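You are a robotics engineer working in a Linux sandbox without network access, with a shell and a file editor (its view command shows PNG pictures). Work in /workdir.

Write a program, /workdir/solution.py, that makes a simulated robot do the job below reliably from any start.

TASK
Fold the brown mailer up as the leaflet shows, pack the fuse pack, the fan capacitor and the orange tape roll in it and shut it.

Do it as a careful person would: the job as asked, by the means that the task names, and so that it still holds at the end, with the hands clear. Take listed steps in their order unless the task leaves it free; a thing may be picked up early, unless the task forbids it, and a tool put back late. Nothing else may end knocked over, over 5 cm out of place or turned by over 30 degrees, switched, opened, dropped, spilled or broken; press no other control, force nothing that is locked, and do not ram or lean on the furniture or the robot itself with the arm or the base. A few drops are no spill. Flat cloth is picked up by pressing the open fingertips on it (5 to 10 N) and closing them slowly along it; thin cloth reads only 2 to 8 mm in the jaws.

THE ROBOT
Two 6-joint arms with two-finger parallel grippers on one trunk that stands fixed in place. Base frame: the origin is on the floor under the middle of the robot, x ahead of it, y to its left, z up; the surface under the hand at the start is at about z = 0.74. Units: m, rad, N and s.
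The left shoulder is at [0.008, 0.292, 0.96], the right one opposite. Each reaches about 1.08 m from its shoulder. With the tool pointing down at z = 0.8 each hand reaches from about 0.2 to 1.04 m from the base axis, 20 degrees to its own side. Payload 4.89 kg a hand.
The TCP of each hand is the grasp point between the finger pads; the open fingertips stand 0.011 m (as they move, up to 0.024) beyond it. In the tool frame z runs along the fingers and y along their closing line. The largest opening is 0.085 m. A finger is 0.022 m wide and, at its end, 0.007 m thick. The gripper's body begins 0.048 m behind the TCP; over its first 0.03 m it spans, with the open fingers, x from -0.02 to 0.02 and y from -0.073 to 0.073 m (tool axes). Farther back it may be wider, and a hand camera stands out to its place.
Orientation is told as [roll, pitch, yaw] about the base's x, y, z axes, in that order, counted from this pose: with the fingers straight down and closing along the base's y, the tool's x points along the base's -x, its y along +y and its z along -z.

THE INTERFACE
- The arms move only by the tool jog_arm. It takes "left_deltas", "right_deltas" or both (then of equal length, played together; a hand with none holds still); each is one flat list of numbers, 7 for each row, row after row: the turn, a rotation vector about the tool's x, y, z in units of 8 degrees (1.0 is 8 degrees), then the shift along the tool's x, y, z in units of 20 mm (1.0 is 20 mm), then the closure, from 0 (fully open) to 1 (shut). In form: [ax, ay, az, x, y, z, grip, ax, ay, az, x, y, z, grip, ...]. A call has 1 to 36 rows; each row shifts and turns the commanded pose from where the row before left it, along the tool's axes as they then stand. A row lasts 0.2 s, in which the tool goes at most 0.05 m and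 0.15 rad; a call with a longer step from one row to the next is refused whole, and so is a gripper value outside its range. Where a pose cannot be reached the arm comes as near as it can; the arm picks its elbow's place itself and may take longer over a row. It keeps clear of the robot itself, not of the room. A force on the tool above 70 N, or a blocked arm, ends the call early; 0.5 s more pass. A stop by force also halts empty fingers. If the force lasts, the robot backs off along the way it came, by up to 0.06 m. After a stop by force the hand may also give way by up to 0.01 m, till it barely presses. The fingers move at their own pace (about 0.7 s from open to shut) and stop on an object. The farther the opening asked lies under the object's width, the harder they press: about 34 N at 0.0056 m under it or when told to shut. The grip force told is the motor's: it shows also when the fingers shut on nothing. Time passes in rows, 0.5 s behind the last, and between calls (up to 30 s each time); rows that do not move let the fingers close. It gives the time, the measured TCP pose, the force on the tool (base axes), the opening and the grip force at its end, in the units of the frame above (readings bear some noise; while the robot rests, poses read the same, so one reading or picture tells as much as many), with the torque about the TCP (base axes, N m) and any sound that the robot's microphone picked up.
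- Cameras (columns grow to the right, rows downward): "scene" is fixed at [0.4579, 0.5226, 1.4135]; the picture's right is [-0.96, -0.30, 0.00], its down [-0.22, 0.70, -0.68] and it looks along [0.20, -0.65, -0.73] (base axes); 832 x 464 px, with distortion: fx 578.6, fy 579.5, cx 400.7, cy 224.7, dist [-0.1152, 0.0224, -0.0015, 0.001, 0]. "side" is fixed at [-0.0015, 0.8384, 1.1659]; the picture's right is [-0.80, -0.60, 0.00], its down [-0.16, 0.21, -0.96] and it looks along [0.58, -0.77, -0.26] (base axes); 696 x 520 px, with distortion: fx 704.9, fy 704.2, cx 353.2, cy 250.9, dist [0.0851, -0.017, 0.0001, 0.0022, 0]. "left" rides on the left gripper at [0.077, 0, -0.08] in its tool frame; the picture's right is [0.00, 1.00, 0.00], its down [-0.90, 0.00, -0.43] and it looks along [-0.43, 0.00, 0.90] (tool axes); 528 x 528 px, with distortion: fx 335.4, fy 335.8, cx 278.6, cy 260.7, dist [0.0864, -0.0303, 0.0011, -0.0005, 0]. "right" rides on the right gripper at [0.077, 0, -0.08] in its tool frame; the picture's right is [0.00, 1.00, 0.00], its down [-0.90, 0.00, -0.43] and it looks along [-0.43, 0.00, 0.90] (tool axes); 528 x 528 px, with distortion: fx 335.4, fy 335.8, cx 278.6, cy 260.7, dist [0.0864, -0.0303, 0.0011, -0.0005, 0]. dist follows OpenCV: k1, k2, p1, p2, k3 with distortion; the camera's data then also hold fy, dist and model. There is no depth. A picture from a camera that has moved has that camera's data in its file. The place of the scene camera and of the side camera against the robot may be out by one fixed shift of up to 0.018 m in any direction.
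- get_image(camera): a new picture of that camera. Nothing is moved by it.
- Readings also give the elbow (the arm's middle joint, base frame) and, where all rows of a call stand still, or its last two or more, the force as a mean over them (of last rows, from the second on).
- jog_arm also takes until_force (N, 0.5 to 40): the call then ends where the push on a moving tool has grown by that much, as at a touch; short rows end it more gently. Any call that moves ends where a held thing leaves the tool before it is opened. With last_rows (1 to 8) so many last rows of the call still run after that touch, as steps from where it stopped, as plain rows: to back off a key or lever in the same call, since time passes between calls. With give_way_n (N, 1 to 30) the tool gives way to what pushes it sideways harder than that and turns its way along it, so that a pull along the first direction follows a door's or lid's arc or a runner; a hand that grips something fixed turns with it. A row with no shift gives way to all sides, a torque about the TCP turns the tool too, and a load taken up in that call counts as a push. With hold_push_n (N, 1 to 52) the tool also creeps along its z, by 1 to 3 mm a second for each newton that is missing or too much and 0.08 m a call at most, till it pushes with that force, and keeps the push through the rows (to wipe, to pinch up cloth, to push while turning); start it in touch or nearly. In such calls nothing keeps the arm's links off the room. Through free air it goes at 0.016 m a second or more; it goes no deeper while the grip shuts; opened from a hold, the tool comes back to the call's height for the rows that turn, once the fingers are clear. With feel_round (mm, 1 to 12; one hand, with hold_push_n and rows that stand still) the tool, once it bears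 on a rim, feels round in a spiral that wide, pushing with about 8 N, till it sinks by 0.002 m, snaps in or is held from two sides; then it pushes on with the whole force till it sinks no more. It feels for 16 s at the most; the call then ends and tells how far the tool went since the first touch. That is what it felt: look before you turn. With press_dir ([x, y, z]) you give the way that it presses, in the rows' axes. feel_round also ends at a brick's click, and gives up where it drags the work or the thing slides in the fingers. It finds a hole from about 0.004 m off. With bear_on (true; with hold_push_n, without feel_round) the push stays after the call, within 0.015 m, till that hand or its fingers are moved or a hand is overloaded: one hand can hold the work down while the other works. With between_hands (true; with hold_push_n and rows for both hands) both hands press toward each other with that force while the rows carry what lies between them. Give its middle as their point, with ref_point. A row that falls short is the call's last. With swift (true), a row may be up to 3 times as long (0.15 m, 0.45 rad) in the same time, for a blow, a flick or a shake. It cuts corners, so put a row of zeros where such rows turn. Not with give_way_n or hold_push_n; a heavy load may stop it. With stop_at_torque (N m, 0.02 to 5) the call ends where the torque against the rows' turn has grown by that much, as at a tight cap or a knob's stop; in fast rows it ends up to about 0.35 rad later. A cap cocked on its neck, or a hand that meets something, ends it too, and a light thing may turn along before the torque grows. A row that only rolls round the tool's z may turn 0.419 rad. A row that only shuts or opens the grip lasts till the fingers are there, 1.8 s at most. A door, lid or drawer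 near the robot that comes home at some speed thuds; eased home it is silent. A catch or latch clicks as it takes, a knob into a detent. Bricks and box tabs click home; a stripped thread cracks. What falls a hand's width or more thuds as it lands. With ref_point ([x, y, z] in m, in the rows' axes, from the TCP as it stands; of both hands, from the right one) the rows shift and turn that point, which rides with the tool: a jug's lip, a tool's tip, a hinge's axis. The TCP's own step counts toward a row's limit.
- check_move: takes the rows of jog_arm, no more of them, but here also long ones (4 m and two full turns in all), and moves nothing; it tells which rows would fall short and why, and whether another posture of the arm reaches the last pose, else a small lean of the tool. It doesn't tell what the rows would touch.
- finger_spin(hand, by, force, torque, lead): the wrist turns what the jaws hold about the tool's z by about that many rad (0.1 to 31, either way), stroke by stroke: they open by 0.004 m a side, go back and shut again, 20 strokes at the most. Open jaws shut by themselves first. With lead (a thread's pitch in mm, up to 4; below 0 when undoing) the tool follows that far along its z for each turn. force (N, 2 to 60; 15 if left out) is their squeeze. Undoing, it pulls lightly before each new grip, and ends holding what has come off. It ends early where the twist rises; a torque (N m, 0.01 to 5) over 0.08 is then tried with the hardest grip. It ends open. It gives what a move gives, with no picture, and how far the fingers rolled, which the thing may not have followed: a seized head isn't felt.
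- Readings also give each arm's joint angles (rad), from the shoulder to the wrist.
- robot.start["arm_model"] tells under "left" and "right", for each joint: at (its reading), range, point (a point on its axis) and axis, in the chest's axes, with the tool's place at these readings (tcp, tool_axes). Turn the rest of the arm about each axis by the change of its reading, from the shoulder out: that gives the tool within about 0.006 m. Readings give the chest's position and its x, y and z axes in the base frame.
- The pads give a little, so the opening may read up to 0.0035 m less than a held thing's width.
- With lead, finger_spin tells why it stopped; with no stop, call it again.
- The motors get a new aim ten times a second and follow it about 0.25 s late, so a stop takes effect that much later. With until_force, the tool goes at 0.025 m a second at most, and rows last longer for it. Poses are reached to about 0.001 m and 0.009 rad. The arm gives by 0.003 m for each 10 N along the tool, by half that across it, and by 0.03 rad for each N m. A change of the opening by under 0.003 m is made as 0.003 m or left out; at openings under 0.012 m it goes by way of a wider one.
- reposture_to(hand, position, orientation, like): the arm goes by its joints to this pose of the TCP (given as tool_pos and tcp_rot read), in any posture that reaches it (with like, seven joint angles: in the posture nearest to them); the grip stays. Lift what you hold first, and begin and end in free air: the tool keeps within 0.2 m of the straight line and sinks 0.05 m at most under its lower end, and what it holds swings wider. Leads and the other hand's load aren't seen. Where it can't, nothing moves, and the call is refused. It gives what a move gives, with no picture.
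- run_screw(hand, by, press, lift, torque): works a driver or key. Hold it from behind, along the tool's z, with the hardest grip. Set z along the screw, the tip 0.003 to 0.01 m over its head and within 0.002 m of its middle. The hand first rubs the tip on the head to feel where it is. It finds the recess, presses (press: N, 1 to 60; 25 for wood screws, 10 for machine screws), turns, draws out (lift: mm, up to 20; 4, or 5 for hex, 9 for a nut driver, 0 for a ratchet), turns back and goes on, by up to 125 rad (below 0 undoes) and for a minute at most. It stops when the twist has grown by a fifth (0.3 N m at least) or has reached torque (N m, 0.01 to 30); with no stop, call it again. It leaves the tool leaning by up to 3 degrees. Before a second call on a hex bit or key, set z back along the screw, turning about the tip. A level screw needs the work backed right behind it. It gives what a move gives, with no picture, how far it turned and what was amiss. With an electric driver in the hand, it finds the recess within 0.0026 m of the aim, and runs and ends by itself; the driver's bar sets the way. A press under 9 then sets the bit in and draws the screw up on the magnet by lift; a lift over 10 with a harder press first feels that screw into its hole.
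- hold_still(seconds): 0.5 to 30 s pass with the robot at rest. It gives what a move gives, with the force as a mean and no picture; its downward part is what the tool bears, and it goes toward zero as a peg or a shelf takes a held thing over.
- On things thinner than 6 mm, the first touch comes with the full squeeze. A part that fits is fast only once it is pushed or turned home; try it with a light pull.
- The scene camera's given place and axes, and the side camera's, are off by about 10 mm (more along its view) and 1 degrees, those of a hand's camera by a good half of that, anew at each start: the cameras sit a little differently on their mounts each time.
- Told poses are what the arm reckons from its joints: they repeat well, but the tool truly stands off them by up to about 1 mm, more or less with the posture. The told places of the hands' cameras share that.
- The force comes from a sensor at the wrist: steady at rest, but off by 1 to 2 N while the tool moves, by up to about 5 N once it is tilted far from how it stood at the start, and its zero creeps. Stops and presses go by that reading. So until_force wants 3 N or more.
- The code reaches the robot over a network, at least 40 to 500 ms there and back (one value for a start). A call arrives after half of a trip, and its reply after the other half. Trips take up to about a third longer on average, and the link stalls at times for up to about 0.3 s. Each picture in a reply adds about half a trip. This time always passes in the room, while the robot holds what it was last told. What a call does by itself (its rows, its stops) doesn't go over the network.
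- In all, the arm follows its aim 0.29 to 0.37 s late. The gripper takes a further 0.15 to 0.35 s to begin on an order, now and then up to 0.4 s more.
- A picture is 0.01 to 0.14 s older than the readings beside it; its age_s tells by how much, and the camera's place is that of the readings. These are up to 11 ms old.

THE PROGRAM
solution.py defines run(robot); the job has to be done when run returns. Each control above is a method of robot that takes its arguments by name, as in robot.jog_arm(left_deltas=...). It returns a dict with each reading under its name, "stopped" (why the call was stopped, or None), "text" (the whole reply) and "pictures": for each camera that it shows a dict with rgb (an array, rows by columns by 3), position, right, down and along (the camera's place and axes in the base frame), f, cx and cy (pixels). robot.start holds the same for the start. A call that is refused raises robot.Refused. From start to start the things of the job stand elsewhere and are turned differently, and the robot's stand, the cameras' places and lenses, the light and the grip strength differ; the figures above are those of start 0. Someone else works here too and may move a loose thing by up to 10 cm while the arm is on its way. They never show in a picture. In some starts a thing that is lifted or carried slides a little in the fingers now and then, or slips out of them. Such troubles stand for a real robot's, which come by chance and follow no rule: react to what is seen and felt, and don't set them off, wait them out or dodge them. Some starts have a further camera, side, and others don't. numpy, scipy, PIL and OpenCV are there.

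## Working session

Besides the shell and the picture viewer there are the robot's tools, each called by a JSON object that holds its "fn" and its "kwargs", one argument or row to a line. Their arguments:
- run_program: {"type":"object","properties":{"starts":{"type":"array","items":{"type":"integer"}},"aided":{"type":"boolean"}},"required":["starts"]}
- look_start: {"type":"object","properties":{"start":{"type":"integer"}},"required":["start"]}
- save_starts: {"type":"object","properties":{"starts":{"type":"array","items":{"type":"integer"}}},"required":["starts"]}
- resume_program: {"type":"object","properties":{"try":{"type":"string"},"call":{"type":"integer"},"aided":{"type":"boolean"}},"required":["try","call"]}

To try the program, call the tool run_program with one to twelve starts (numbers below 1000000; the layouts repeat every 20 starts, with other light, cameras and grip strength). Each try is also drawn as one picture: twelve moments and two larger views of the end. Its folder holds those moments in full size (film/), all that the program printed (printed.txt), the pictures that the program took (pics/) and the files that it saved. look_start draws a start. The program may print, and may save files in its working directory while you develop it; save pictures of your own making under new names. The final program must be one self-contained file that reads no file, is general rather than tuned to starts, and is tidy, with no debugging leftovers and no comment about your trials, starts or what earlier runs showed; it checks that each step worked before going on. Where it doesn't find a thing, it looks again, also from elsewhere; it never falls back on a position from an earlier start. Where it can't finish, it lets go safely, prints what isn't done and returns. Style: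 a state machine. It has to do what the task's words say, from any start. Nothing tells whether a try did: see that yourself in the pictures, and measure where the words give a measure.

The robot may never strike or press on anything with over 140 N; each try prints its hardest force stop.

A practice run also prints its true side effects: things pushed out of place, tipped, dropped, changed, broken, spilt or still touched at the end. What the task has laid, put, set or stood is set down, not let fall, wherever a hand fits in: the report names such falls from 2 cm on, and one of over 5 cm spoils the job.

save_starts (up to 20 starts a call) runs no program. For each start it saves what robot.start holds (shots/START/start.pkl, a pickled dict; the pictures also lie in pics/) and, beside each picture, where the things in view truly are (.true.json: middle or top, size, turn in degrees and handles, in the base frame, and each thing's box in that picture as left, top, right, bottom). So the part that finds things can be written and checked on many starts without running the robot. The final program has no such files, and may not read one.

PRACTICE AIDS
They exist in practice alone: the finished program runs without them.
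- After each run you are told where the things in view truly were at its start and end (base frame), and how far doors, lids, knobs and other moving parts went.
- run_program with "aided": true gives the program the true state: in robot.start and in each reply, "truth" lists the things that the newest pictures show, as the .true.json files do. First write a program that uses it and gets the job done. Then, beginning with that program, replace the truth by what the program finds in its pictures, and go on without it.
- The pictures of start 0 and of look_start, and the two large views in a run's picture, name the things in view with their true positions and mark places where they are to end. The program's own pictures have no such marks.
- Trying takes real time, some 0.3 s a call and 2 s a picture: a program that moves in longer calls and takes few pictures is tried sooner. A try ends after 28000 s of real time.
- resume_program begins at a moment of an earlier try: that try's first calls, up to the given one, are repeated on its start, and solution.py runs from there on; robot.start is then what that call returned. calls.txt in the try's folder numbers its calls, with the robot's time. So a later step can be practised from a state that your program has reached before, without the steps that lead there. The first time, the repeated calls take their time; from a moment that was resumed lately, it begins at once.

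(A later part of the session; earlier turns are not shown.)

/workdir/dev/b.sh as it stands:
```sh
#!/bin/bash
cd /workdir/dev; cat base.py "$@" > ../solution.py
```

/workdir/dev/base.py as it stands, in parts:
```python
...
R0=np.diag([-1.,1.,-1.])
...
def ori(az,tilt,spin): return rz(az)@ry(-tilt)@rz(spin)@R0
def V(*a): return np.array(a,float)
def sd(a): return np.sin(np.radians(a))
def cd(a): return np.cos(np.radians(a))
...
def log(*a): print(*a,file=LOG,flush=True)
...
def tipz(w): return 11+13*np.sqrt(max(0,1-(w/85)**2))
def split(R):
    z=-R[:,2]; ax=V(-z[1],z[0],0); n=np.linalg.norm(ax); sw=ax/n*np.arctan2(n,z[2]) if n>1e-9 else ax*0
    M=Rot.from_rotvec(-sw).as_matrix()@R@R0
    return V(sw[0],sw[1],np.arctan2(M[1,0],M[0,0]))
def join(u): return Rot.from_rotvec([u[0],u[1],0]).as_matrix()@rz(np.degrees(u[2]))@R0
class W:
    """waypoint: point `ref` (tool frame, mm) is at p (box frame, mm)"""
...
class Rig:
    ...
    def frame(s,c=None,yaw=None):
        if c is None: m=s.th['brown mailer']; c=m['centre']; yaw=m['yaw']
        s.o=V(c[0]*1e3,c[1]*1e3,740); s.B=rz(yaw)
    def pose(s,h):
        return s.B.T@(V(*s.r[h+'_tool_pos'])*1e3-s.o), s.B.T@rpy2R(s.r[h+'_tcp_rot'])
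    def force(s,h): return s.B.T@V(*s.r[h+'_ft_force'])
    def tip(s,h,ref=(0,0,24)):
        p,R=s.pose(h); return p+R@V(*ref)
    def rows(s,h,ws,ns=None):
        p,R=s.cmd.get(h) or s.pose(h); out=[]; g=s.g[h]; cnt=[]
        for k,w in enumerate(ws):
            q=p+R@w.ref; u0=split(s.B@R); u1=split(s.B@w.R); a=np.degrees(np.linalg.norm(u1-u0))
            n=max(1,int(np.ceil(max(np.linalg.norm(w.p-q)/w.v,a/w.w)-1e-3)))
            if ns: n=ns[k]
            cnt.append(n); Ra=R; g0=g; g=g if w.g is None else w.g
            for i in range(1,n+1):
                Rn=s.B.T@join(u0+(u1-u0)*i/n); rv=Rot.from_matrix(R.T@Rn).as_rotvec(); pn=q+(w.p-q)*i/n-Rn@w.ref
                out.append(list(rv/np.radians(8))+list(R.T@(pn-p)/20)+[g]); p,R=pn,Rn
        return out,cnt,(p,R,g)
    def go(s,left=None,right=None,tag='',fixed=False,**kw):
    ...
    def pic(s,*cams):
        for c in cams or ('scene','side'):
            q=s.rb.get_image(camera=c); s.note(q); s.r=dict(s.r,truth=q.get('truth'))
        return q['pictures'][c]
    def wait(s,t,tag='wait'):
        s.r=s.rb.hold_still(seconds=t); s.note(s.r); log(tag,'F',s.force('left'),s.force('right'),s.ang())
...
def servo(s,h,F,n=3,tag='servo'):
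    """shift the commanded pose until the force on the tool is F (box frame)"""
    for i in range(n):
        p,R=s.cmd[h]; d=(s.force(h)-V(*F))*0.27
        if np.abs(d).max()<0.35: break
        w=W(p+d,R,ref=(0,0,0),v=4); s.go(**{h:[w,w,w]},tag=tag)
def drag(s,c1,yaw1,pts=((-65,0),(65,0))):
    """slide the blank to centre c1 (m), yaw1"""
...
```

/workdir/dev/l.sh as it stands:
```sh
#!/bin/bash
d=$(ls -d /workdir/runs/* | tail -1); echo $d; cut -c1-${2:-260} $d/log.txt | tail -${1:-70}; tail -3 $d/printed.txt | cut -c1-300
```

View /workdir/runs/018_start2/film.png

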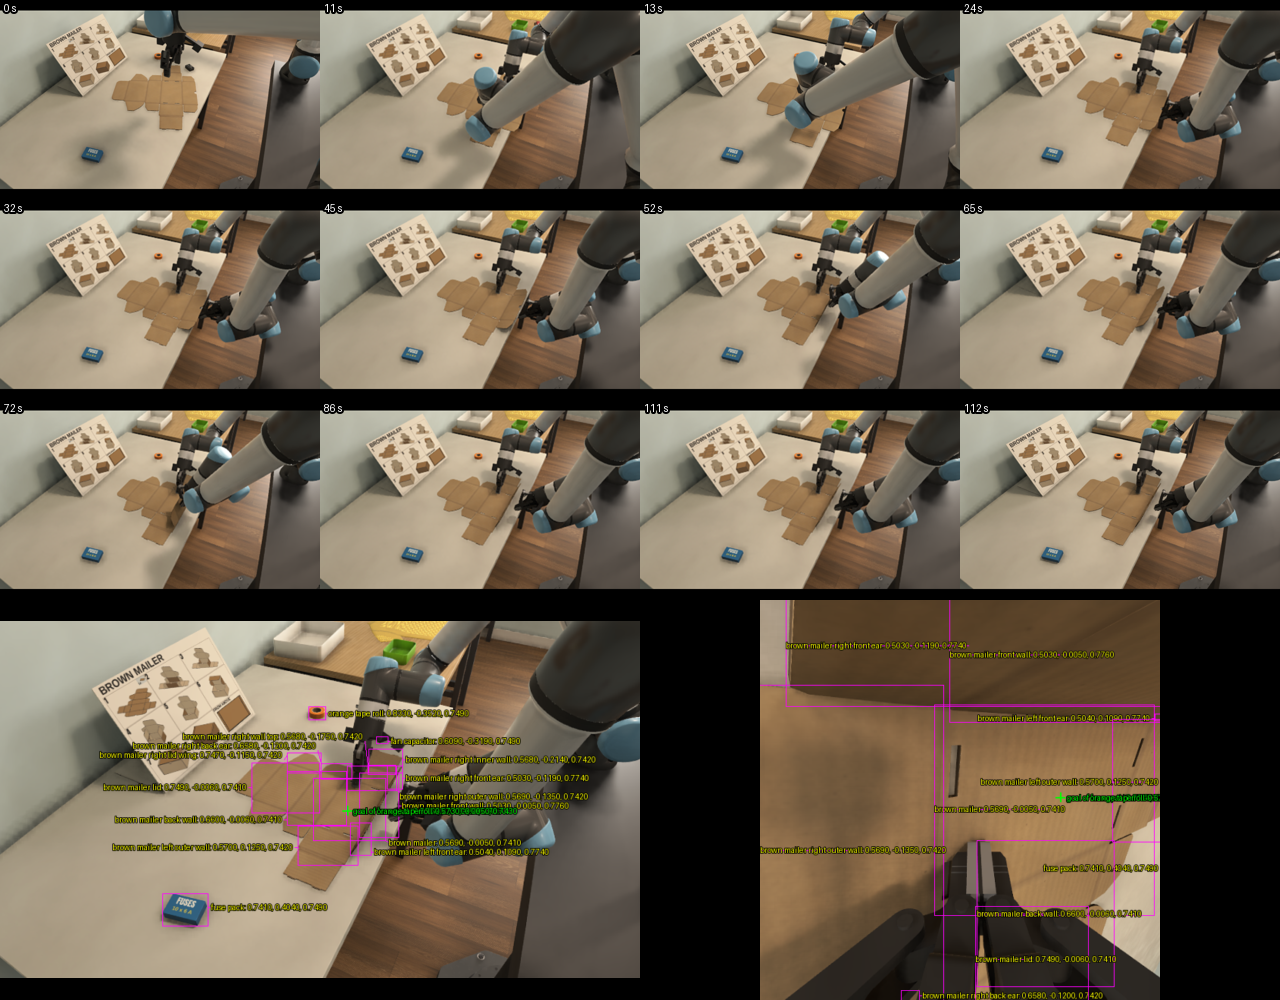

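```bash
cd /workdir; cat > dev/e8.py <<'E'
def run(robot):
    s=Rig(robot); s.frame([0.569,-0.005],-90)
    D=ori(180,35,-90); X=-45; ref=(0,7,24); H=-54
    p=s.tip('right')
    s.go(right=[W(p+V(0,0,30),D,1),W((75,45,30),D,1),W((75,45,10),D,1)]); s.go(right=W((75,45,3),D,1));servo(s,'right',(0,0,25),2,'')
    def arc2(a,r=55): return W((X,H-r*cd(a)+1.5*-sd(a),1.5+r*sd(a)-1.5*cd(a)),ori(90,np.interp(a,[0,30,60,90,150],[45,50,45,30,20]),-90),1,ref)
    s.go(left=[arc2(60,65)]+[arc2(a) for a in range(70,151,10)]+[arc2(150)]*2,tag='150')
    for a in (155,160,165,170,174):
        s.go(left=[arc2(a)]*3,tag=str(a))
        if s.force('left')[2]>20: break
    s.go(left=[arc2(a) for a in range(160,60,-10)],tag='back'); s.wait(2); s.pic('scene')
    U=ori(90,0,-90)
    s.go(left=[W((X,-80,100),U,1),W((X,-30,100),U,1),W((X,-30,50),U,1)],tag='in')
    def arc3(a,r=55): return W((X,H-r*cd(a)+1.5*sd(a),1.5+r*sd(a)+1.5*cd(a)),U,1,(0,-7,24))
    for A in (75,60,45,30,15,3):
        s.go(left=[arc3(a) for a in list(range(100,A,-10))+[A]*3],tag=f'{A}')
        s.go(left=[arc3(a) for a in range(A,111,10)],tag='back')
E
dev/b.sh e8.py
```

```text
(no output)
```

{"fn": "resume_program", "kwargs": {
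  "try": "018_start2",
  "call": 34,
  "aided": true
}}

```text
start 2: the program ran to its end; ended at 170 s after 26 calls; force stops 0; side effects: pk box is still touched; picture: runs/019_start2/film.png
truly, at the start (base frame, m): brown mailer middle [0.622, -0.077, 0.741], turned -67.0 degrees; fuse pack middle [0.741, 0.404, 0.749], turned -167.0 degrees; brown mailer inside top [0.626, -0.075, 0.743], turned -67.0 degrees; fan capacitor middle [0.609, -0.319, 0.749], turned 147.0 degrees; orange tape roll middle [0.833, -0.352, 0.749], turned -52.0 degrees; brown mailer left inner wall middle [0.541, 0.116, 0.741], turned to 0.0 degrees (shut 90.0, open 0.0); brown mailer left wall top middle [0.556, 0.08, 0.741], turned to 0.0 degrees (shut 90.0, open 0.0); brown mailer left outer wall middle [0.572, 0.043, 0.741], turned to -0.0 degrees (shut 90.0, open 0.0); brown mailer left back ear middle [0.66, 0.063, 0.741], turned to 0.0 degrees (shut 90.0, open 0.0); brown mailer left front ear middle [0.496, -0.006, 0.741], turned to -0.0 degrees (shut 90.0, open 0.0); brown mailer left lid wing middle [0.745, 0.093, 0.741], turned to 0.0 degrees (shut 90.0, open 0.0); brown mailer back wall middle [0.706, -0.041, 0.741], turned to -0.0 degrees (shut 90.0, open 0.0); brown mailer front wall middle [0.539, -0.112, 0.741], turned to 0.0 degrees (shut 90.0, open 0.0); brown mailer right front ear middle [0.585, -0.216, 0.741], turned to -0.0 degrees (shut 90.0, open 0.0); brown mailer right inner wall middle [0.704, -0.269, 0.741], turned to 0.0 degrees (shut 90.0, open 0.0); brown mailer right wall top middle [0.689, -0.233, 0.741], turned to 0.0 degrees (shut 90.0, open 0.0)
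truly, at the end (base frame, m): brown mailer middle [0.565, -0.006, 0.742], turned -89.0 degrees; fuse pack middle [0.741, 0.404, 0.749], turned -167.0 degrees; brown mailer inside top [0.569, -0.006, 0.743], turned -89.0 degrees; fan capacitor middle [0.609, -0.319, 0.749], turned 147.0 degrees; orange tape roll middle [0.833, -0.352, 0.749], turned -52.0 degrees; brown mailer right back ear middle [0.656, -0.118, 0.742], turned to 0.2 degrees (shut 90.0, open 0.0); brown mailer right outer wall middle [0.567, -0.136, 0.742], turned to 0.5 degrees (shut 90.0, open 0.0); brown mailer front wall middle [0.481, -0.007, 0.762], turned to 33.8 degrees (shut 90.0, open 0.0); brown mailer right wall top middle [0.568, -0.176, 0.742], turned to -0.0 degrees (shut 90.0, open 0.0); brown mailer back wall middle [0.656, -0.004, 0.741], turned to 0.0 degrees (shut 90.0, open 0.0); brown mailer left front ear middle [0.479, 0.106, 0.76], turned to -3.3 degrees (shut 90.0, open 0.0); brown mailer left outer wall middle [0.562, 0.124, 0.742], turned to 0.3 degrees (shut 90.0, open 0.0); brown mailer right front ear middle [0.483, -0.121, 0.76], turned to -3.3 degrees (shut 90.0, open 0.0); brown mailer right inner wall middle [0.569, -0.215, 0.743], turned to -0.0 degrees (shut 90.0, open 0.0); brown mailer right lid wing middle [0.746, -0.111, 0.742], turned to 0.2 degrees (shut 90.0, open 0.0); brown mailer left wall top middle [0.561, 0.164, 0.742], turned to -0.0 degrees (shut 90.0, open 0.0)
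truly, parts that move: brown mailer left inner wall turns from 90 (shut) to 0 (open) degrees: 0 at the start, 0 to 0 on the way, -0 at the end; brown mailer left wall top turns from 90 (shut) to 0 (open) degrees: 0 at the start, 0 to 0 on the way, -0 at the end; brown mailer left outer wall turns from 90 (shut) to 0 (open) degrees: -0 at the start, -0 to 1 on the way, 0.3 at the end; brown mailer left back ear turns from 90 (shut) to 0 (open) degrees: 0 at the start, 0 to 0 on the way, 0 at the end; brown mailer left front ear turns from 90 (shut) to 0 (open) degrees: -0 at the start, -78.6 to -0 on the way, -3.3 at the end; brown mailer left lid wing turns from 90 (shut) to 0 (open) degrees: 0 at the start, 0 to 0 on the way, 0 at the end; brown mailer back wall turns from 90 (shut) to 0 (open) degrees: -0 at the start, -0 to 5.4 on the way, 0 at the end; brown mailer front wall turns from 90 (shut) to 0 (open) degrees: 0 at the start, 0 to 161.6 on the way, 33.8 at the end
```

```bash
cd /workdir; dev/l.sh 40 200
```

```text
/workdir/runs/019_start2
150 l: [-44.5  -8.6  34. ] e[ 0.5 -1.5  3.7] F [-0.9 -6.4  9.9] [-0.9  1.4 22.5] F143 lfe-17 rfe-17 |[0 1 1] -91 t0 
155 l: [-44.6  -6.   31.1] e[ 0.4 -1.2  5. ] F [-2.1 -7.5 12.2] [-1.1  1.4 22.5] F148 lfe-28 rfe-28 |[0 1 1] -91 t0 
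160 l: [-44.4  -3.8  27.2] e[ 0.6 -1.   5.5] F [-1.8 -6.5 13.4] [-0.8  1.5 22.5] F152 lfe-46 rfe-46 |[0 1 1] -91 t0 
165 l: [-44.4  -1.7  22.4] e[ 0.6 -0.5  5.2] F [-1.3 -2.9 12.8] [-0.6  1.6 22.4] F159 lfe-70 rfe-70 |[0 1 1] -91 t0 
170 l: [-44.4  -0.9  20.7] e[ 0.6 -0.8  8.2] F [-2.2 -8.4 19.3] [-0.7  2.1 21.9] F161 lfe-76 rfe-76 |[0 1 1] -91 t0 
174 l: [-44.1  -0.8  20. ] e[ 0.9 -1.4 11.3] F [ -3.3 -11.   26.8] [-0.8  2.5 21.5] F162 lfe-79 rfe-79 |[0 1 1] -91 t0 
back l: [-45.  -73.9  52.9] e[0.  0.3 0.2] F [1.2 1.4 0.8] [-0.8  1.2 23.2] F94 lfe-41 rfe-41 |[0 1 1] -91 t0 
wait F [1.3 1.7 0.5] [-1.   1.4 23.2] F94 lfe-41 rfe-41 |[0 1 1] -91 t0
in l: [-44.9 -30.1  50.2] e[ 0.1 -0.1  0.2] F [-0.3 -0.3  1.2] [-1.1  1.1 23.5] F94 lfe-41 rfe-41 |[0 1 1] -91 t0 
75 l: [-44.6 -65.4  57.5] e[0.4 1.4 2.5] F [-1.1  5.   6. ] [-0.9  0.5 24.8] F70 B2 lfe-41 rfe-41 |[0 0 4] -91 t2 
back l: [-44.8 -38.4  54.4] e[ 0.2 -0.1  0.2] F [-0.4 -1.2  0.5] [-0.8  0.4 23.6] F81 lfe-40 rfe-40 |[0 0 1] -91 t0 
60 l: [-44.6 -76.8  55.6] e[0.4 3.4 5.7] F [-2.   7.9 12. ] [-0.5 -5.1 27.7] F56 B5 lfe-40 lo1 rfe-40 ro1 |[-1 -2  7] -91 t5 
back l: [-45.  -33.9  52.3] e[ 0.  -0.1 -0.4] F [-0.4 -1.1  0.8] [-0.9 -4.8 25.2] F78 lfe-30 rfe-30 |[ 0 -2  2] -90 t0 
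45 l: [-45.  -91.6  41.8] e[0.  0.2 0.3] F [0.2 1.8 0.9] [-0.7 -4.3 24.5] F50 lfe-7 rfe-7 |[ 0 -4  2] -89 t0 
back l: [-44.5 -38.7  54.2] e[ 0.5 -0.4 -0. ] F [-0.3 -1.2  0.6] [-1.  -4.1 24.7] F74 lfe-22 rfe-22 |[ 0 -4  2] -89 t0 
30 l: [ -45.5 -100.6   30.4] e[-0.5  0.3  0.1] F [0.6 0.4 2.8] [-0.8 -3.7 24.4] F35 lfe-4 rfe-4 |[ 1 -4  1] -89 t0 
back l: [-45.1 -33.9  52.6] e[-0.1 -0.1 -0.1] F [-0.7 -0.9  0.5] [-1.2 -3.4 24.3] F66 lfe-13 rfe-13 |[ 1 -4  2] -89 t0 
15 l: [ -45.3 -106.5   17.7] e[-0.3  0.2  0.5] F [ 0.7 -0.3  2.6] [-1.3 -3.  24.1] F18 lfe-2 rfe-2 |[ 1 -4  1] -89 t0 
back l: [-45.1 -38.2  53.8] e[-0.1  0.1 -0.4] F [ 0.1 -0.7  0.5] [-1.3 -2.6 24.5] F48 lfe-6 rfe-6 |[ 1 -4  2] -89 t0 
3 l: [ -45.1 -108.8    6.8] e[-0.1  0.   0.9] F [0.7 0.5 2.7] [-1.5 -2.5 24. ] F5 |[ 1 -4  1] -89 t0 
back l: [-44.8 -40.3  54.7] e[ 0.2 -0.1 -0.1] F [-0.2 -1.3  0.6] [-1.2 -2.4 24.3] F34 lfe-3 rfe-3 |[ 1 -4  2] -89 t0 
```

```bash
cd /workdir; cat > dev/e8.py <<'E'
def run(robot):
    s=Rig(robot); s.frame([0.569,-0.005],-90)
    D=ori(180,35,-90); X=-45; ref=(0,7,24); H=-54
    p=s.tip('right')
    s.go(right=[W(p+V(0,0,30),D,1),W((75,45,30),D,1),W((75,45,10),D,1)]); s.go(right=W((75,45,3),D,1));servo(s,'right',(0,0,25),2,'')
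    def arc2(a,r=55): return W((X,H-r*cd(a)+1.5*-sd(a),1.5+r*sd(a)-1.5*cd(a)),ori(90,np.interp(a,[0,30,60,90,150],[45,50,45,30,20]),-90),1,ref)
    s.go(left=[arc2(60,65)])
    def fold(A,t):
        s.go(left=[arc2(a) for a in list(range(70,A,10))+[A]*3],tag=f'{A}')
        if t: s.wait(t)
        s.go(left=[arc2(a) for a in range(A-10,55,-10)]+[arc2(60)]*2,tag='back')
    fold(136,0);fold(136,0);fold(136,30);fold(136,0)
    fold(142,0);fold(146,0);fold(150,0);fold(154,0);fold(158,0)
E
dev/b.sh e8.py
```

```text
(no output)
```

{"fn": "resume_program", "kwargs": {
  "try": "018_start2",
  "call": 34,
  "aided": true
}}

```text
start 2: the program ran to its end; ended at 203 s after 23 calls; force stops 0; side effects: pk box is still touched; picture: runs/020_start2/film.png
truly, at the start (base frame, m): brown mailer middle [0.622, -0.077, 0.741], turned -67.0 degrees; fuse pack middle [0.741, 0.404, 0.749], turned -167.0 degrees; brown mailer inside top [0.626, -0.075, 0.743], turned -67.0 degrees; fan capacitor middle [0.609, -0.319, 0.749], turned 147.0 degrees; orange tape roll middle [0.833, -0.352, 0.749], turned -52.0 degrees; brown mailer left inner wall middle [0.541, 0.116, 0.741], turned to 0.0 degrees (shut 90.0, open 0.0); brown mailer left wall top middle [0.556, 0.08, 0.741], turned to 0.0 degrees (shut 90.0, open 0.0); brown mailer left outer wall middle [0.572, 0.043, 0.741], turned to -0.0 degrees (shut 90.0, open 0.0); brown mailer left back ear middle [0.66, 0.063, 0.741], turned to 0.0 degrees (shut 90.0, open 0.0); brown mailer left front ear middle [0.496, -0.006, 0.741], turned to -0.0 degrees (shut 90.0, open 0.0); brown mailer left lid wing middle [0.745, 0.093, 0.741], turned to 0.0 degrees (shut 90.0, open 0.0); brown mailer back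 wall middle [0.706, -0.041, 0.741], turned to -0.0 degrees (shut 90.0, open 0.0); brown mailer front wall middle [0.539, -0.112, 0.741], turned to 0.0 degrees (shut 90.0, open 0.0); brown mailer right front ear middle [0.585, -0.216, 0.741], turned to -0.0 degrees (shut 90.0, open 0.0); brown mailer right inner wall middle [0.704, -0.269, 0.741], turned to 0.0 degrees (shut 90.0, open 0.0); brown mailer right wall top middle [0.689, -0.233, 0.741], turned to 0.0 degrees (shut 90.0, open 0.0)
truly, at the end (base frame, m): brown mailer middle [0.571, -0.004, 0.741], turned -92.0 degrees; fuse pack middle [0.741, 0.404, 0.749], turned -167.0 degrees; brown mailer inside top [0.575, -0.004, 0.743], turned -92.0 degrees; fan capacitor middle [0.609, -0.319, 0.749], turned 147.0 degrees; orange tape roll middle [0.833, -0.352, 0.749], turned -52.0 degrees; brown mailer right back ear middle [0.657, -0.12, 0.742], turned to 0.1 degrees (shut 90.0, open 0.0); brown mailer right outer wall middle [0.568, -0.134, 0.742], turned to 0.0 degrees (shut 90.0, open 0.0); brown mailer front wall middle [0.515, -0.003, 0.778], turned to 86.1 degrees (shut 90.0, open 0.0); brown mailer left front ear middle [0.512, 0.111, 0.776], turned to -14.1 degrees (shut 90.0, open 0.0); brown mailer right wall top middle [0.567, -0.174, 0.742], turned to -0.0 degrees (shut 90.0, open 0.0); brown mailer back wall middle [0.662, -0.006, 0.742], turned to 0.0 degrees (shut 90.0, open 0.0); brown mailer right front ear middle [0.506, -0.116, 0.776], turned to -14.1 degrees (shut 90.0, open 0.0); brown mailer right inner wall middle [0.565, -0.213, 0.742], turned to -0.0 degrees (shut 90.0, open 0.0); brown mailer right lid wing middle [0.747, -0.118, 0.742], turned to 0.1 degrees (shut 90.0, open 0.0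); brown mailer left outer wall middle [0.575, 0.126, 0.742], turned to 0.1 degrees (shut 90.0, open 0.0); brown mailer lid middle [0.75, -0.009, 0.742], turned to -0.0 degrees (shut 90.0, open 0.0)
truly, parts that move: brown mailer left inner wall turns from 90 (shut) to 0 (open) degrees: 0 at the start, 0 to 0 on the way, 0 at the end; brown mailer left wall top turns from 90 (shut) to 0 (open) degrees: 0 at the start, 0 to 0 on the way, -0 at the end; brown mailer left outer wall turns from 90 (shut) to 0 (open) degrees: -0 at the start, -0 to 0.1 on the way, 0.1 at the end; brown mailer left back ear turns from 90 (shut) to 0 (open) degrees: 0 at the start, 0 to 0 on the way, 0 at the end; brown mailer left front ear turns from 90 (shut) to 0 (open) degrees: -0 at the start, -31.2 to -0 on the way, -14.1 at the end; brown mailer left lid wing turns from 90 (shut) to 0 (open) degrees: 0 at the start, 0 to 0 on the way, 0 at the end; brown mailer back wall turns from 90 (shut) to 0 (open) degrees: -0 at the start, -0 to -0 on the way, 0 at the end; brown mailer front wall turns from 90 (shut) to 0 (open) degrees: 0 at the start, 0 to 148.5 on the way, 86.1 at the end
```

```bash
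cd /workdir; dev/l.sh 40 200 | cut -c1-5,45-
```

```text
/work
136 l F [-0.4 -2.7  2.1] [-0.7 -0.2 25.4] F133 lfe-1 rfe-1 |[0 0 2] -91 t0 
back ] F [1.1 0.9 0.6] [-0.8 -0.2 25.6] F73 lfe-1 rfe-1 |[0 0 1] -91 t0 
136 l F [ 0.2 -0.7  2.9] [-0.9  0.  25.6] F133 lfe-1 rfe-1 |[0 0 1] -91 t0 
back ] F [1.7 1.  0. ] [-1.   0.  25.5] F75 lfe-1 rfe-1 |[0 0 1] -91 t0 
136 l F [ 2.1 -1.4  2.2] [-1.4  0.1 25.5] F132 lfe-1 rfe-1 |[0 1 1] -91 t0 
wait 2 lfe-1 rfe-1 |[0 1 1] -91 t0
back ] F [1.3 1.4 0.8] [-1.8  0.8 25.6] F78 lfe-1 rfe-1 |[0 1 1] -91 t0 
136 l F [-1.  -1.4  2.2] [-1.7  0.9 25.2] F132 lfe-1 rfe-1 |[0 1 1] -91 t0 
back ] F [1.1 1.8 0.5] [-1.5  0.6 25.6] F78 lfe-1 rfe-1 |[0 1 1] -91 t0 
142 l F [-1.2 -3.1  5. ] [-1.6  1.1 25.4] F137 lfe-4 rfe-4 |[-1  1  1] -91 t0 
back  [0.9 1.7 0.4] [-2.3  1.2 25.5] F79 lfe-1 rfe-1 |[-1  1  1] -91 t0 
146 l F [-0.  -4.3  7.3] [-2.2  1.7 24.8] F140 lfe-10 rfe-10 |[-1  1  1] -91 t0 
back ] F [1.  1.6 0.3] [-1.8  1.1 25.6] F81 lfe-1 rfe-1 |[-1  1  1] -91 t0 
150 l F [-0.  -6.3  9.4] [-2.   1.7 24.5] F143 lfe-16 rfe-16 |[-1  2  1] -91 t0 
back  [0.6 1.7 0.3] [-1.9  1.2 25.3] F82 lfe-3 rfe-3 |[-1  2  1] -91 t0 
154 l F [-1.3 -6.1 12.6] [-1.9  1.9 24.5] F146 lfe-23 rfe-23 |[-1  2  1] -91 t0 
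back ] F [0.3 1.4 0.1] [-2.   1.3 25.2] F84 lfe-8 rfe-8 |[-1  2  1] -91 t0 
158 l F [-0.9 -9.6 15.8] [-1.9  2.1 24.5] F148 lfe-31 rfe-31 |[-1  2  1] -92 t0 
back ] F [0.9 2.  0.6] [-2.   1.4 25.4] F86 lfe-14 rfe-14 |[-1  2  1] -92 t0 
```

```bash
cd /workdir; python3 - <<'E'
s=open('dev/base.py').read()
s=s.replace("""def split(R):""","""def unit(v): v=V(*v); return v/np.linalg.norm(v)
def aim(b,cam):
    z=-unit(b); x=unit(V(*cam)-z*np.dot(cam,z)); return np.column_stack([x,np.cross(z,x),z])
def split(R,h):""")
s=s.replace("    return V(sw[0],sw[1],np.arctan2(M[1,0],M[0,0]))","    mid=np.radians(-20 if h=='left' else 20)\n    return V(sw[0],sw[1],(np.arctan2(M[1,0],M[0,0])-mid+np.pi)%(2*np.pi)-np.pi+mid)")
s=s.replace("u0=split(s.B@R); u1=split(s.B@w.R)","u0=split(s.B@R,h); u1=split(s.B@w.R,h)")
open('dev/base.py','w').write(s)
E
cat > dev/e9.py <<'E'
def run(robot):
    s=Rig(robot); s.frame([0,0],0)
    s.go(right=W((600,-500,300),R0))
    def ok(p,R):
        p0,Ra=s.pose('left'); pt=V(*p)-R@V(0,0,24)
        row=list(Rot.from_matrix(Ra.T@R).as_rotvec()/np.radians(8))+list(Ra.T@(pt-p0)/20)+[1]
        t=robot.check_move(left_deltas=[float(v) for v in row])['text']
        return t
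    log(ok((450,100,0),R0)); log(ok((300,100,-20),aim((-1,0,1),(0,1,0))))
    for x in (300,350):
      for y in (0,100,200):
        o=''
        for by in (0,0.5,1.0):
            o+=f' | by{by} '
            for bx in (0.2,0.35,0.5,0.7,1.0):
                t=ok((x,y,-25),aim((-bx,by,1),(0,1,0)))
                o+='B' if 'body' in t else 'x' if 'short' in t else '.'
        log(x,y,o)
E
dev/b.sh e9.py
```

```text
(no output)
```

{"fn": "run_program", "kwargs": {
  "starts": [3]
}}

```text
start 3: the program ran to its end; ended at 24 s after 93 calls; force stops 0; side effects: none; picture: runs/021_start3/film.png
truly, at the start (base frame, m): brown mailer middle [0.502, -0.002, 0.741], turned -92.0 degrees; fuse pack middle [0.675, 0.303, 0.749], turned -14.0 degrees; brown mailer inside top [0.506, -0.002, 0.743], turned -92.0 degrees; fan capacitor middle [0.686, -0.216, 0.749], turned 53.0 degrees; orange tape roll middle [0.462, -0.308, 0.749], turned -75.0 degrees; brown mailer left lid wing middle [0.684, 0.102, 0.741], turned to 0.0 degrees (shut 90.0, open 0.0); brown mailer left back ear middle [0.594, 0.109, 0.741], turned to 0.0 degrees (shut 90.0, open 0.0); brown mailer left inner wall middle [0.508, 0.207, 0.741], turned to 0.0 degrees (shut 90.0, open 0.0); brown mailer left wall top middle [0.507, 0.168, 0.741], turned to 0.0 degrees (shut 90.0, open 0.0); brown mailer left outer wall middle [0.506, 0.128, 0.741], turned to -0.0 degrees (shut 90.0, open 0.0); brown mailer lid middle [0.682, -0.007, 0.741], turned to -0.0 degrees (shut 90.0, open 0.0); brown mailer tuck flap middle [0.767, -0.01, 0.741], turned to -0.0 degrees (shut 90.0, open 0.0); brown mailer back wall middle [0.593, -0.005, 0.741], turned to -0.0 degrees (shut 90.0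, open 0.0); mailer leaflet middle [0.956, 0.023, 0.873], turned -94.0 degrees; brown mailer left front ear middle [0.416, 0.114, 0.741], turned to -0.0 degrees (shut 90.0, open 0.0); brown mailer right inner wall middle [0.496, -0.211, 0.741], turned to 0.0 degrees (shut 90.0, open 0.0)
truly, at the end (base frame, m): brown mailer middle [0.502, -0.002, 0.741], turned -92.0 degrees; fuse pack middle [0.675, 0.303, 0.749], turned -14.0 degrees; brown mailer inside top [0.506, -0.002, 0.743], turned -92.0 degrees; fan capacitor middle [0.686, -0.216, 0.749], turned 53.0 degrees; orange tape roll middle [0.462, -0.308, 0.749], turned -75.0 degrees; brown mailer left lid wing middle [0.684, 0.102, 0.741], turned to 0.0 degrees (shut 90.0, open 0.0); brown mailer left back ear middle [0.594, 0.109, 0.741], turned to 0.0 degrees (shut 90.0, open 0.0); brown mailer left inner wall middle [0.508, 0.207, 0.741], turned to 0.0 degrees (shut 90.0, open 0.0); brown mailer left wall top middle [0.507, 0.168, 0.741], turned to 0.0 degrees (shut 90.0, open 0.0); brown mailer left outer wall middle [0.506, 0.128, 0.741], turned to -0.0 degrees (shut 90.0, open 0.0); brown mailer lid middle [0.682, -0.007, 0.741], turned to -0.0 degrees (shut 90.0, open 0.0); brown mailer tuck flap middle [0.767, -0.01, 0.741], turned to -0.0 degrees (shut 90.0, open 0.0); brown mailer back wall middle [0.593, -0.005, 0.741], turned to -0.0 degrees (shut 90.0, open 0.0); mailer leaflet middle [0.956, 0.023, 0.873], turned -94.0 degrees; brown mailer left front ear middle [0.416, 0.114, 0.741], turned to -0.0 degrees (shut 90.0, open 0.0); brown mailer right inner wall middle [0.496, -0.211, 0.741], turned to 0.0 degrees (shut 90.0, open 0.0)
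truly, parts that move: brown mailer left lid wing turns from 90 (shut) to 0 (open) degrees: 0 at the start, 0 to 0 on the way, 0 at the end; brown mailer left back ear turns from 90 (shut) to 0 (open) degrees: 0 at the start, 0 to 0 on the way, 0 at the end; brown mailer left inner wall turns from 90 (shut) to 0 (open) degrees: 0 at the start, 0 to 0 on the way, 0 at the end; brown mailer left wall top turns from 90 (shut) to 0 (open) degrees: 0 at the start, 0 to 0 on the way, 0 at the end; brown mailer left outer wall turns from 90 (shut) to 0 (open) degrees: -0 at the start, -0 to -0 on the way, -0 at the end; brown mailer lid turns from 90 (shut) to 0 (open) degrees: -0 at the start, -0 to -0 on the way, -0 at the end; brown mailer tuck flap turns from 90 (shut) to 0 (open) degrees: -0 at the start, -0 to -0 on the way, -0 at the end; brown mailer back wall turns from 90 (shut) to 0 (open) degrees: -0 at the start, -0 to -0 on the way, -0 at the end
```

```bash
cd /workdir; dev/l.sh 40 300
```

```text
/workdir/runs/021_start3
every row is in reach
left hand would fall short: row 1 (row 1: the arm would meet the robot's body; short by 0.013 m and 0.052 rad; no clear posture reaches the last pose from here; it does with the tool turned by [0.0, 0.262, 0.0] rad about the base axes)
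300 0  | by0 ..... | by0.5 ...BB | by1.0 BBBBB
300 100  | by0 ....B | by0.5 .BBBB | by1.0 BBBBB
300 200  | by0 .BBBB | by0.5 BBBBB | by1.0 BBBBB
350 0  | by0 ..... | by0.5 ...BB | by1.0 ..BBB
350 100  | by0 ....B | by0.5 ...BB | by1.0 BBBBB
350 200  | by0 ...BB | by0.5 BBBBB | by1.0 BBBBB
```

```bash
cd /workdir; cat > dev/s1.py <<'E'
def G(w): return float(np.clip(1-w/85,0,1))
def u(a): return V(0,-cd(a),sd(a))
def nrm(a): return V(0,sd(a),cd(a))
LEFT=V(-1,0,0)
def slide(s,c,yaw):
    for i in range(3):
        m=s.th['brown mailer']
        if np.hypot(m['centre'][0]-c[0],m['centre'][1]-c[1])<0.006 and abs(m['yaw']-yaw)<2.5: break
        drag(s,c,yaw)
def flip(s,X=-30):
    HB=V(X,54,1.5); P=aim((0.45,0.5,0.75),(0.5,0.55,-0.67))
    w=40
    def fork(a,tool,r,off,w,g=None):
        "middle of the jaws' tips at radius r, off the panel's plane"
        return W(HB+r*u(a)+off*nrm(a),aim(u(tool),LEFT),G(w) if g is None else g,ref=(0,0,tipz(w)))
    def low(a,tool,r,z,w):
        k=fork(a,tool,r,z,w); k.p=k.p+nrm(tool)*w/2; return k
    k=low(0,45,205,40,w)
    s.go(left=k,right=W((45,105,14),P,1))
    s.go(right=W((45,105,5),P,1),left=low(0,45,195,-16,w));servo(s,'right',(0,0,25),2,'')
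    s.go(left=[low(0,45,169,-16,w),low(2,45,169,-10,w),low(10,45,168,-9,w),low(20,45,166,-8,w),low(30,45,162,-6,w),low(40,45,158,-3,w),low(48,48,150,-1.5,w)],tag='under')
    s.go(left=[fork(50,50,150,3,10)]+[fork(a,a,150,3,10) for a in range(55,96,5)],tag='95')
    s.go(left=[fork(95,95,150,0,3,1)]*1,tag='pinch'); s.go(left=[fork(95,95,150,0,3,1)]*4,tag='pinch')
    p=s.tip('right'); s.go(right=[W(p+V(10,12,20),P),W(p+V(120,40,90),P)],tag='off')
    s.go(left=[fork(a,a,149,0,3,1) for a in list(range(100,141,5))+[140]*3],tag='140'); s.wait(3)
    s.go(left=[fork(a,a,150,0,3,1) for a in range(135,79,-5)],tag='80')
    def down(a,t): return W(HB+108*u(a)+42*u(t),aim(u(t),LEFT),1)
    s.go(left=[down(a,np.interp(a,[0,80],[90,80])) for a in range(75,-1,-5)],tag='down')
    s.go(left=[down(0,t) for t in (95,100,105,110,115,115,115)],tag='115'); s.wait(3)
    s.go(left=[down(0,t) for t in (110,105,100,95,90)],tag='90'); s.pic()
E
cat > dev/e9.py <<'E'
def run(robot):
    s=Rig(robot); s.pic(); s.frame()
    slide(s,(0.447,-0.03),-92); flip(s)
E
dev/b.sh s1.py e9.py
```

```text
(no output)
```

{"fn": "run_program", "kwargs": {
  "starts": [3],
  "aided": true
}}

```text
start 3: the program ran to its end; ended at 66 s after 34 calls; force stops 0; side effects: pk box front is still touched; picture: runs/022_start3/film.png
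truly, at the start (base frame, m): brown mailer middle [0.502, -0.002, 0.741], turned -92.0 degrees; fuse pack middle [0.675, 0.303, 0.749], turned -14.0 degrees; brown mailer inside top [0.506, -0.002, 0.743], turned -92.0 degrees; fan capacitor middle [0.686, -0.216, 0.749], turned 53.0 degrees; orange tape roll middle [0.462, -0.308, 0.749], turned -75.0 degrees; brown mailer left lid wing middle [0.684, 0.102, 0.741], turned to 0.0 degrees (shut 90.0, open 0.0); brown mailer left back ear middle [0.594, 0.109, 0.741], turned to 0.0 degrees (shut 90.0, open 0.0); brown mailer left inner wall middle [0.508, 0.207, 0.741], turned to 0.0 degrees (shut 90.0, open 0.0); brown mailer left wall top middle [0.507, 0.168, 0.741], turned to 0.0 degrees (shut 90.0, open 0.0); brown mailer left outer wall middle [0.506, 0.128, 0.741], turned to -0.0 degrees (shut 90.0, open 0.0); brown mailer lid middle [0.682, -0.007, 0.741], turned to -0.0 degrees (shut 90.0, open 0.0); brown mailer tuck flap middle [0.767, -0.01, 0.741], turned to -0.0 degrees (shut 90.0, open 0.0); brown mailer back wall middle [0.593, -0.005, 0.741], turned to -0.0 degrees (shut 90.0, open 0.0); mailer leaflet middle [0.956, 0.023, 0.873], turned -94.0 degrees; brown mailer left front ear middle [0.416, 0.114, 0.741], turned to -0.0 degrees (shut 90.0, open 0.0); brown mailer right inner wall middle [0.496, -0.211, 0.741], turned to 0.0 degrees (shut 90.0, open 0.0)
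truly, at the end (base frame, m): brown mailer middle [0.45, -0.03, 0.741], turned -92.0 degrees; fuse pack middle [0.675, 0.303, 0.749], turned -14.0 degrees; brown mailer inside top [0.454, -0.03, 0.743], turned -92.0 degrees; fan capacitor middle [0.686, -0.216, 0.749], turned 53.0 degrees; orange tape roll middle [0.462, -0.308, 0.749], turned -75.0 degrees; brown mailer front wall middle [0.396, -0.028, 0.778], turned to 89.5 degrees (shut 90.0, open 0.0); brown mailer right lid wing middle [0.554, -0.142, 0.854], turned to 0.1 degrees (shut 90.0, open 0.0); brown mailer left front ear middle [0.4, 0.086, 0.777], turned to 0.1 degrees (shut 90.0, open 0.0); brown mailer back wall middle [0.52, -0.032, 0.774], turned to 64.1 degrees (shut 90.0, open 0.0); brown mailer left outer wall middle [0.454, 0.1, 0.742], turned to 0.0 degrees (shut 90.0, open 0.0); brown mailer right back ear middle [0.515, -0.146, 0.773], turned to 0.0 degrees (shut 90.0, open 0.0); brown mailer right front ear middle [0.392, -0.142, 0.777], turned to 0.1 degrees (shut 90.0, open 0.0); brown mailer left back ear middle [0.523, 0.082, 0.773], turned to 0.1 degrees (shut 90.0, open 0.0); brown mailer left wall top middle [0.456, 0.14, 0.742], turned to 0.0 degrees (shut 90.0, open 0.0); brown mailer lid middle [0.558, -0.033, 0.854], turned to 0.2 degrees (shut 90.0, open 0.0); brown mailer right outer wall middle [0.446, -0.159, 0.742], turned to 0.0 degrees (shut 90.0, open 0.0)
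truly, parts that move: brown mailer left lid wing turns from 90 (shut) to 0 (open) degrees: 0 at the start, 0 to 0.1 on the way, 0.1 at the end; brown mailer left back ear turns from 90 (shut) to 0 (open) degrees: 0 at the start, 0 to 0.1 on the way, 0.1 at the end; brown mailer left inner wall turns from 90 (shut) to 0 (open) degrees: 0 at the start, 0 to 0 on the way, 0 at the end; brown mailer left wall top turns from 90 (shut) to 0 (open) degrees: 0 at the start, 0 to 0 on the way, 0 at the end; brown mailer left outer wall turns from 90 (shut) to 0 (open) degrees: -0 at the start, -0.8 to 0.2 on the way, 0 at the end; brown mailer lid turns from 90 (shut) to 0 (open) degrees: -0 at the start, -0 to 0.6 on the way, 0.2 at the end; brown mailer tuck flap turns from 90 (shut) to 0 (open) degrees: -0 at the start, -0 to -0 on the way, 0 at the end; brown mailer back wall turns from 90 (shut) to 0 (open) degrees: -0 at the start, -0 to 94.8 on the way, 64.1 at the end
```

```bash
cd /workdir; dev/l.sh 40 200
```

```text
/workdir/runs/022_start3
dragdown l: [-65.    0.3   3.4] e[0.  0.3 3.4] r: [64.9 -0.1  3.3] e[-0.1 -0.1  3.3] F [0.6 1.9 7.5] [-0.5 -3.1  9. ]  |[0 0 1] -92 t0 
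dragged l: [-36.2 -51.9   4. ] e[-1.1  2.1  4. ] r: [ 95.1 -51.3   3.5] e[0.2 2.7 3.5] F [-3.1  3.1  7.3] [1.1 3.7 8.1]  |[ 28 -47   1] -92 t0 
dragdown l: [-64.6  -0.    3.6] e[ 0.4 -0.   3.6] r: [65.2 -0.4  3.4] e[ 0.2 -0.4  3.4] F [-0.3 -0.4  8.6] [-0.1 -2.8  9.9]  |[0 0 1] -92 t0 
dragged l: [-63.   -4.4   4.2] e[-0.2  1.5  4.2] r: [67.  -3.8  3.6] e[-0.2  2.1  3.6] F [-0.5  3.7  6.2] [-0.6  2.4  8.1]  |[ 2 -3  1] -92 t0 
under l: [-29.7 -33.2 126.3] e[ 0.3 -0.5  0.9] F [ 1.7 -2.  -1.5] [ 1.6 -1.  24.4] F6 B46 |[-1 17 41] -92 t46 
95 l: [-30.2  69.  151.5] e[-0.2 -1.1  0.8] F [ 0.4 -1.5 -0.8] [ 1.6 -1.1 24.5] F5 B93 |[-1 57 55] -92 t93 
pinch l: [-29.7  66.8 151.6] e[ 0.3 -0.3  0.7] F [ 0.3 -1.1  1.7] [ 1.7 -0.9 23.9] B95 |[-1 59 55] -92 t95 
pinch l: [-29.7  66.8 151.6] e[ 0.3 -0.3  0.7] F [ 0.1 -1.2  1.5] [ 1.9 -0.8 23.8] B95 |[-1 59 55] -92 t95 
off r: [165.8 144.9  99.2] e[ 0.1 -0.1 -0.4] F [-1.2 -1.1  2.8] [-0.6 -0.   1.3] B95 |[-1 59 55] -92 t95 
140 l: [-30.5 168.4 100.5] e[-0.5  0.3  3.2] F [ 2.7  3.1 10.8] [-0.8 -0.1  0.8] F3 rbe-1 ro-2 |[-1 95 38] -92 t138 
wait F [ 2.8  3.6 10.7] [-0.8 -0.2  0.8] F3 rbe-1 ro-2 |[-1 95 38] -92 t138
80 l: [-29.7  27.2 150.2] e[ 0.3 -0.8  1. ] F [-1.2 -0.2  2.5] [-0.9 -0.5  0.5] B80 |[-1 43 55] -92 t81 
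down l: [-29.5 -53.3  43.8] e[0.5 0.7 0.3] F [-0.5 -0.5  3.1] [-0.9 -0.2  0.7] F89 B63 |[-1  1  2] -92 t0 
115 l: [-30.  -35.1  39.8] e[0.  1.2 0.3] F [ 0.4 -1.1  6.3] [-0.7 -0.3  0.9] F115 B64 |[-1  1  1] -92 t0 
wait F [ 0.5 -0.9  5.8] [-0.9 -0.   1.2] F115 B64 |[-1  1  1] -92 t0
90 l: [-29.6 -53.4  43.8] e[0.4 0.6 0.3] F [0.1 1.7 3.3] [-0.6  0.4  1. ] F90 B64 |[0 1 1] -92 t0 
```

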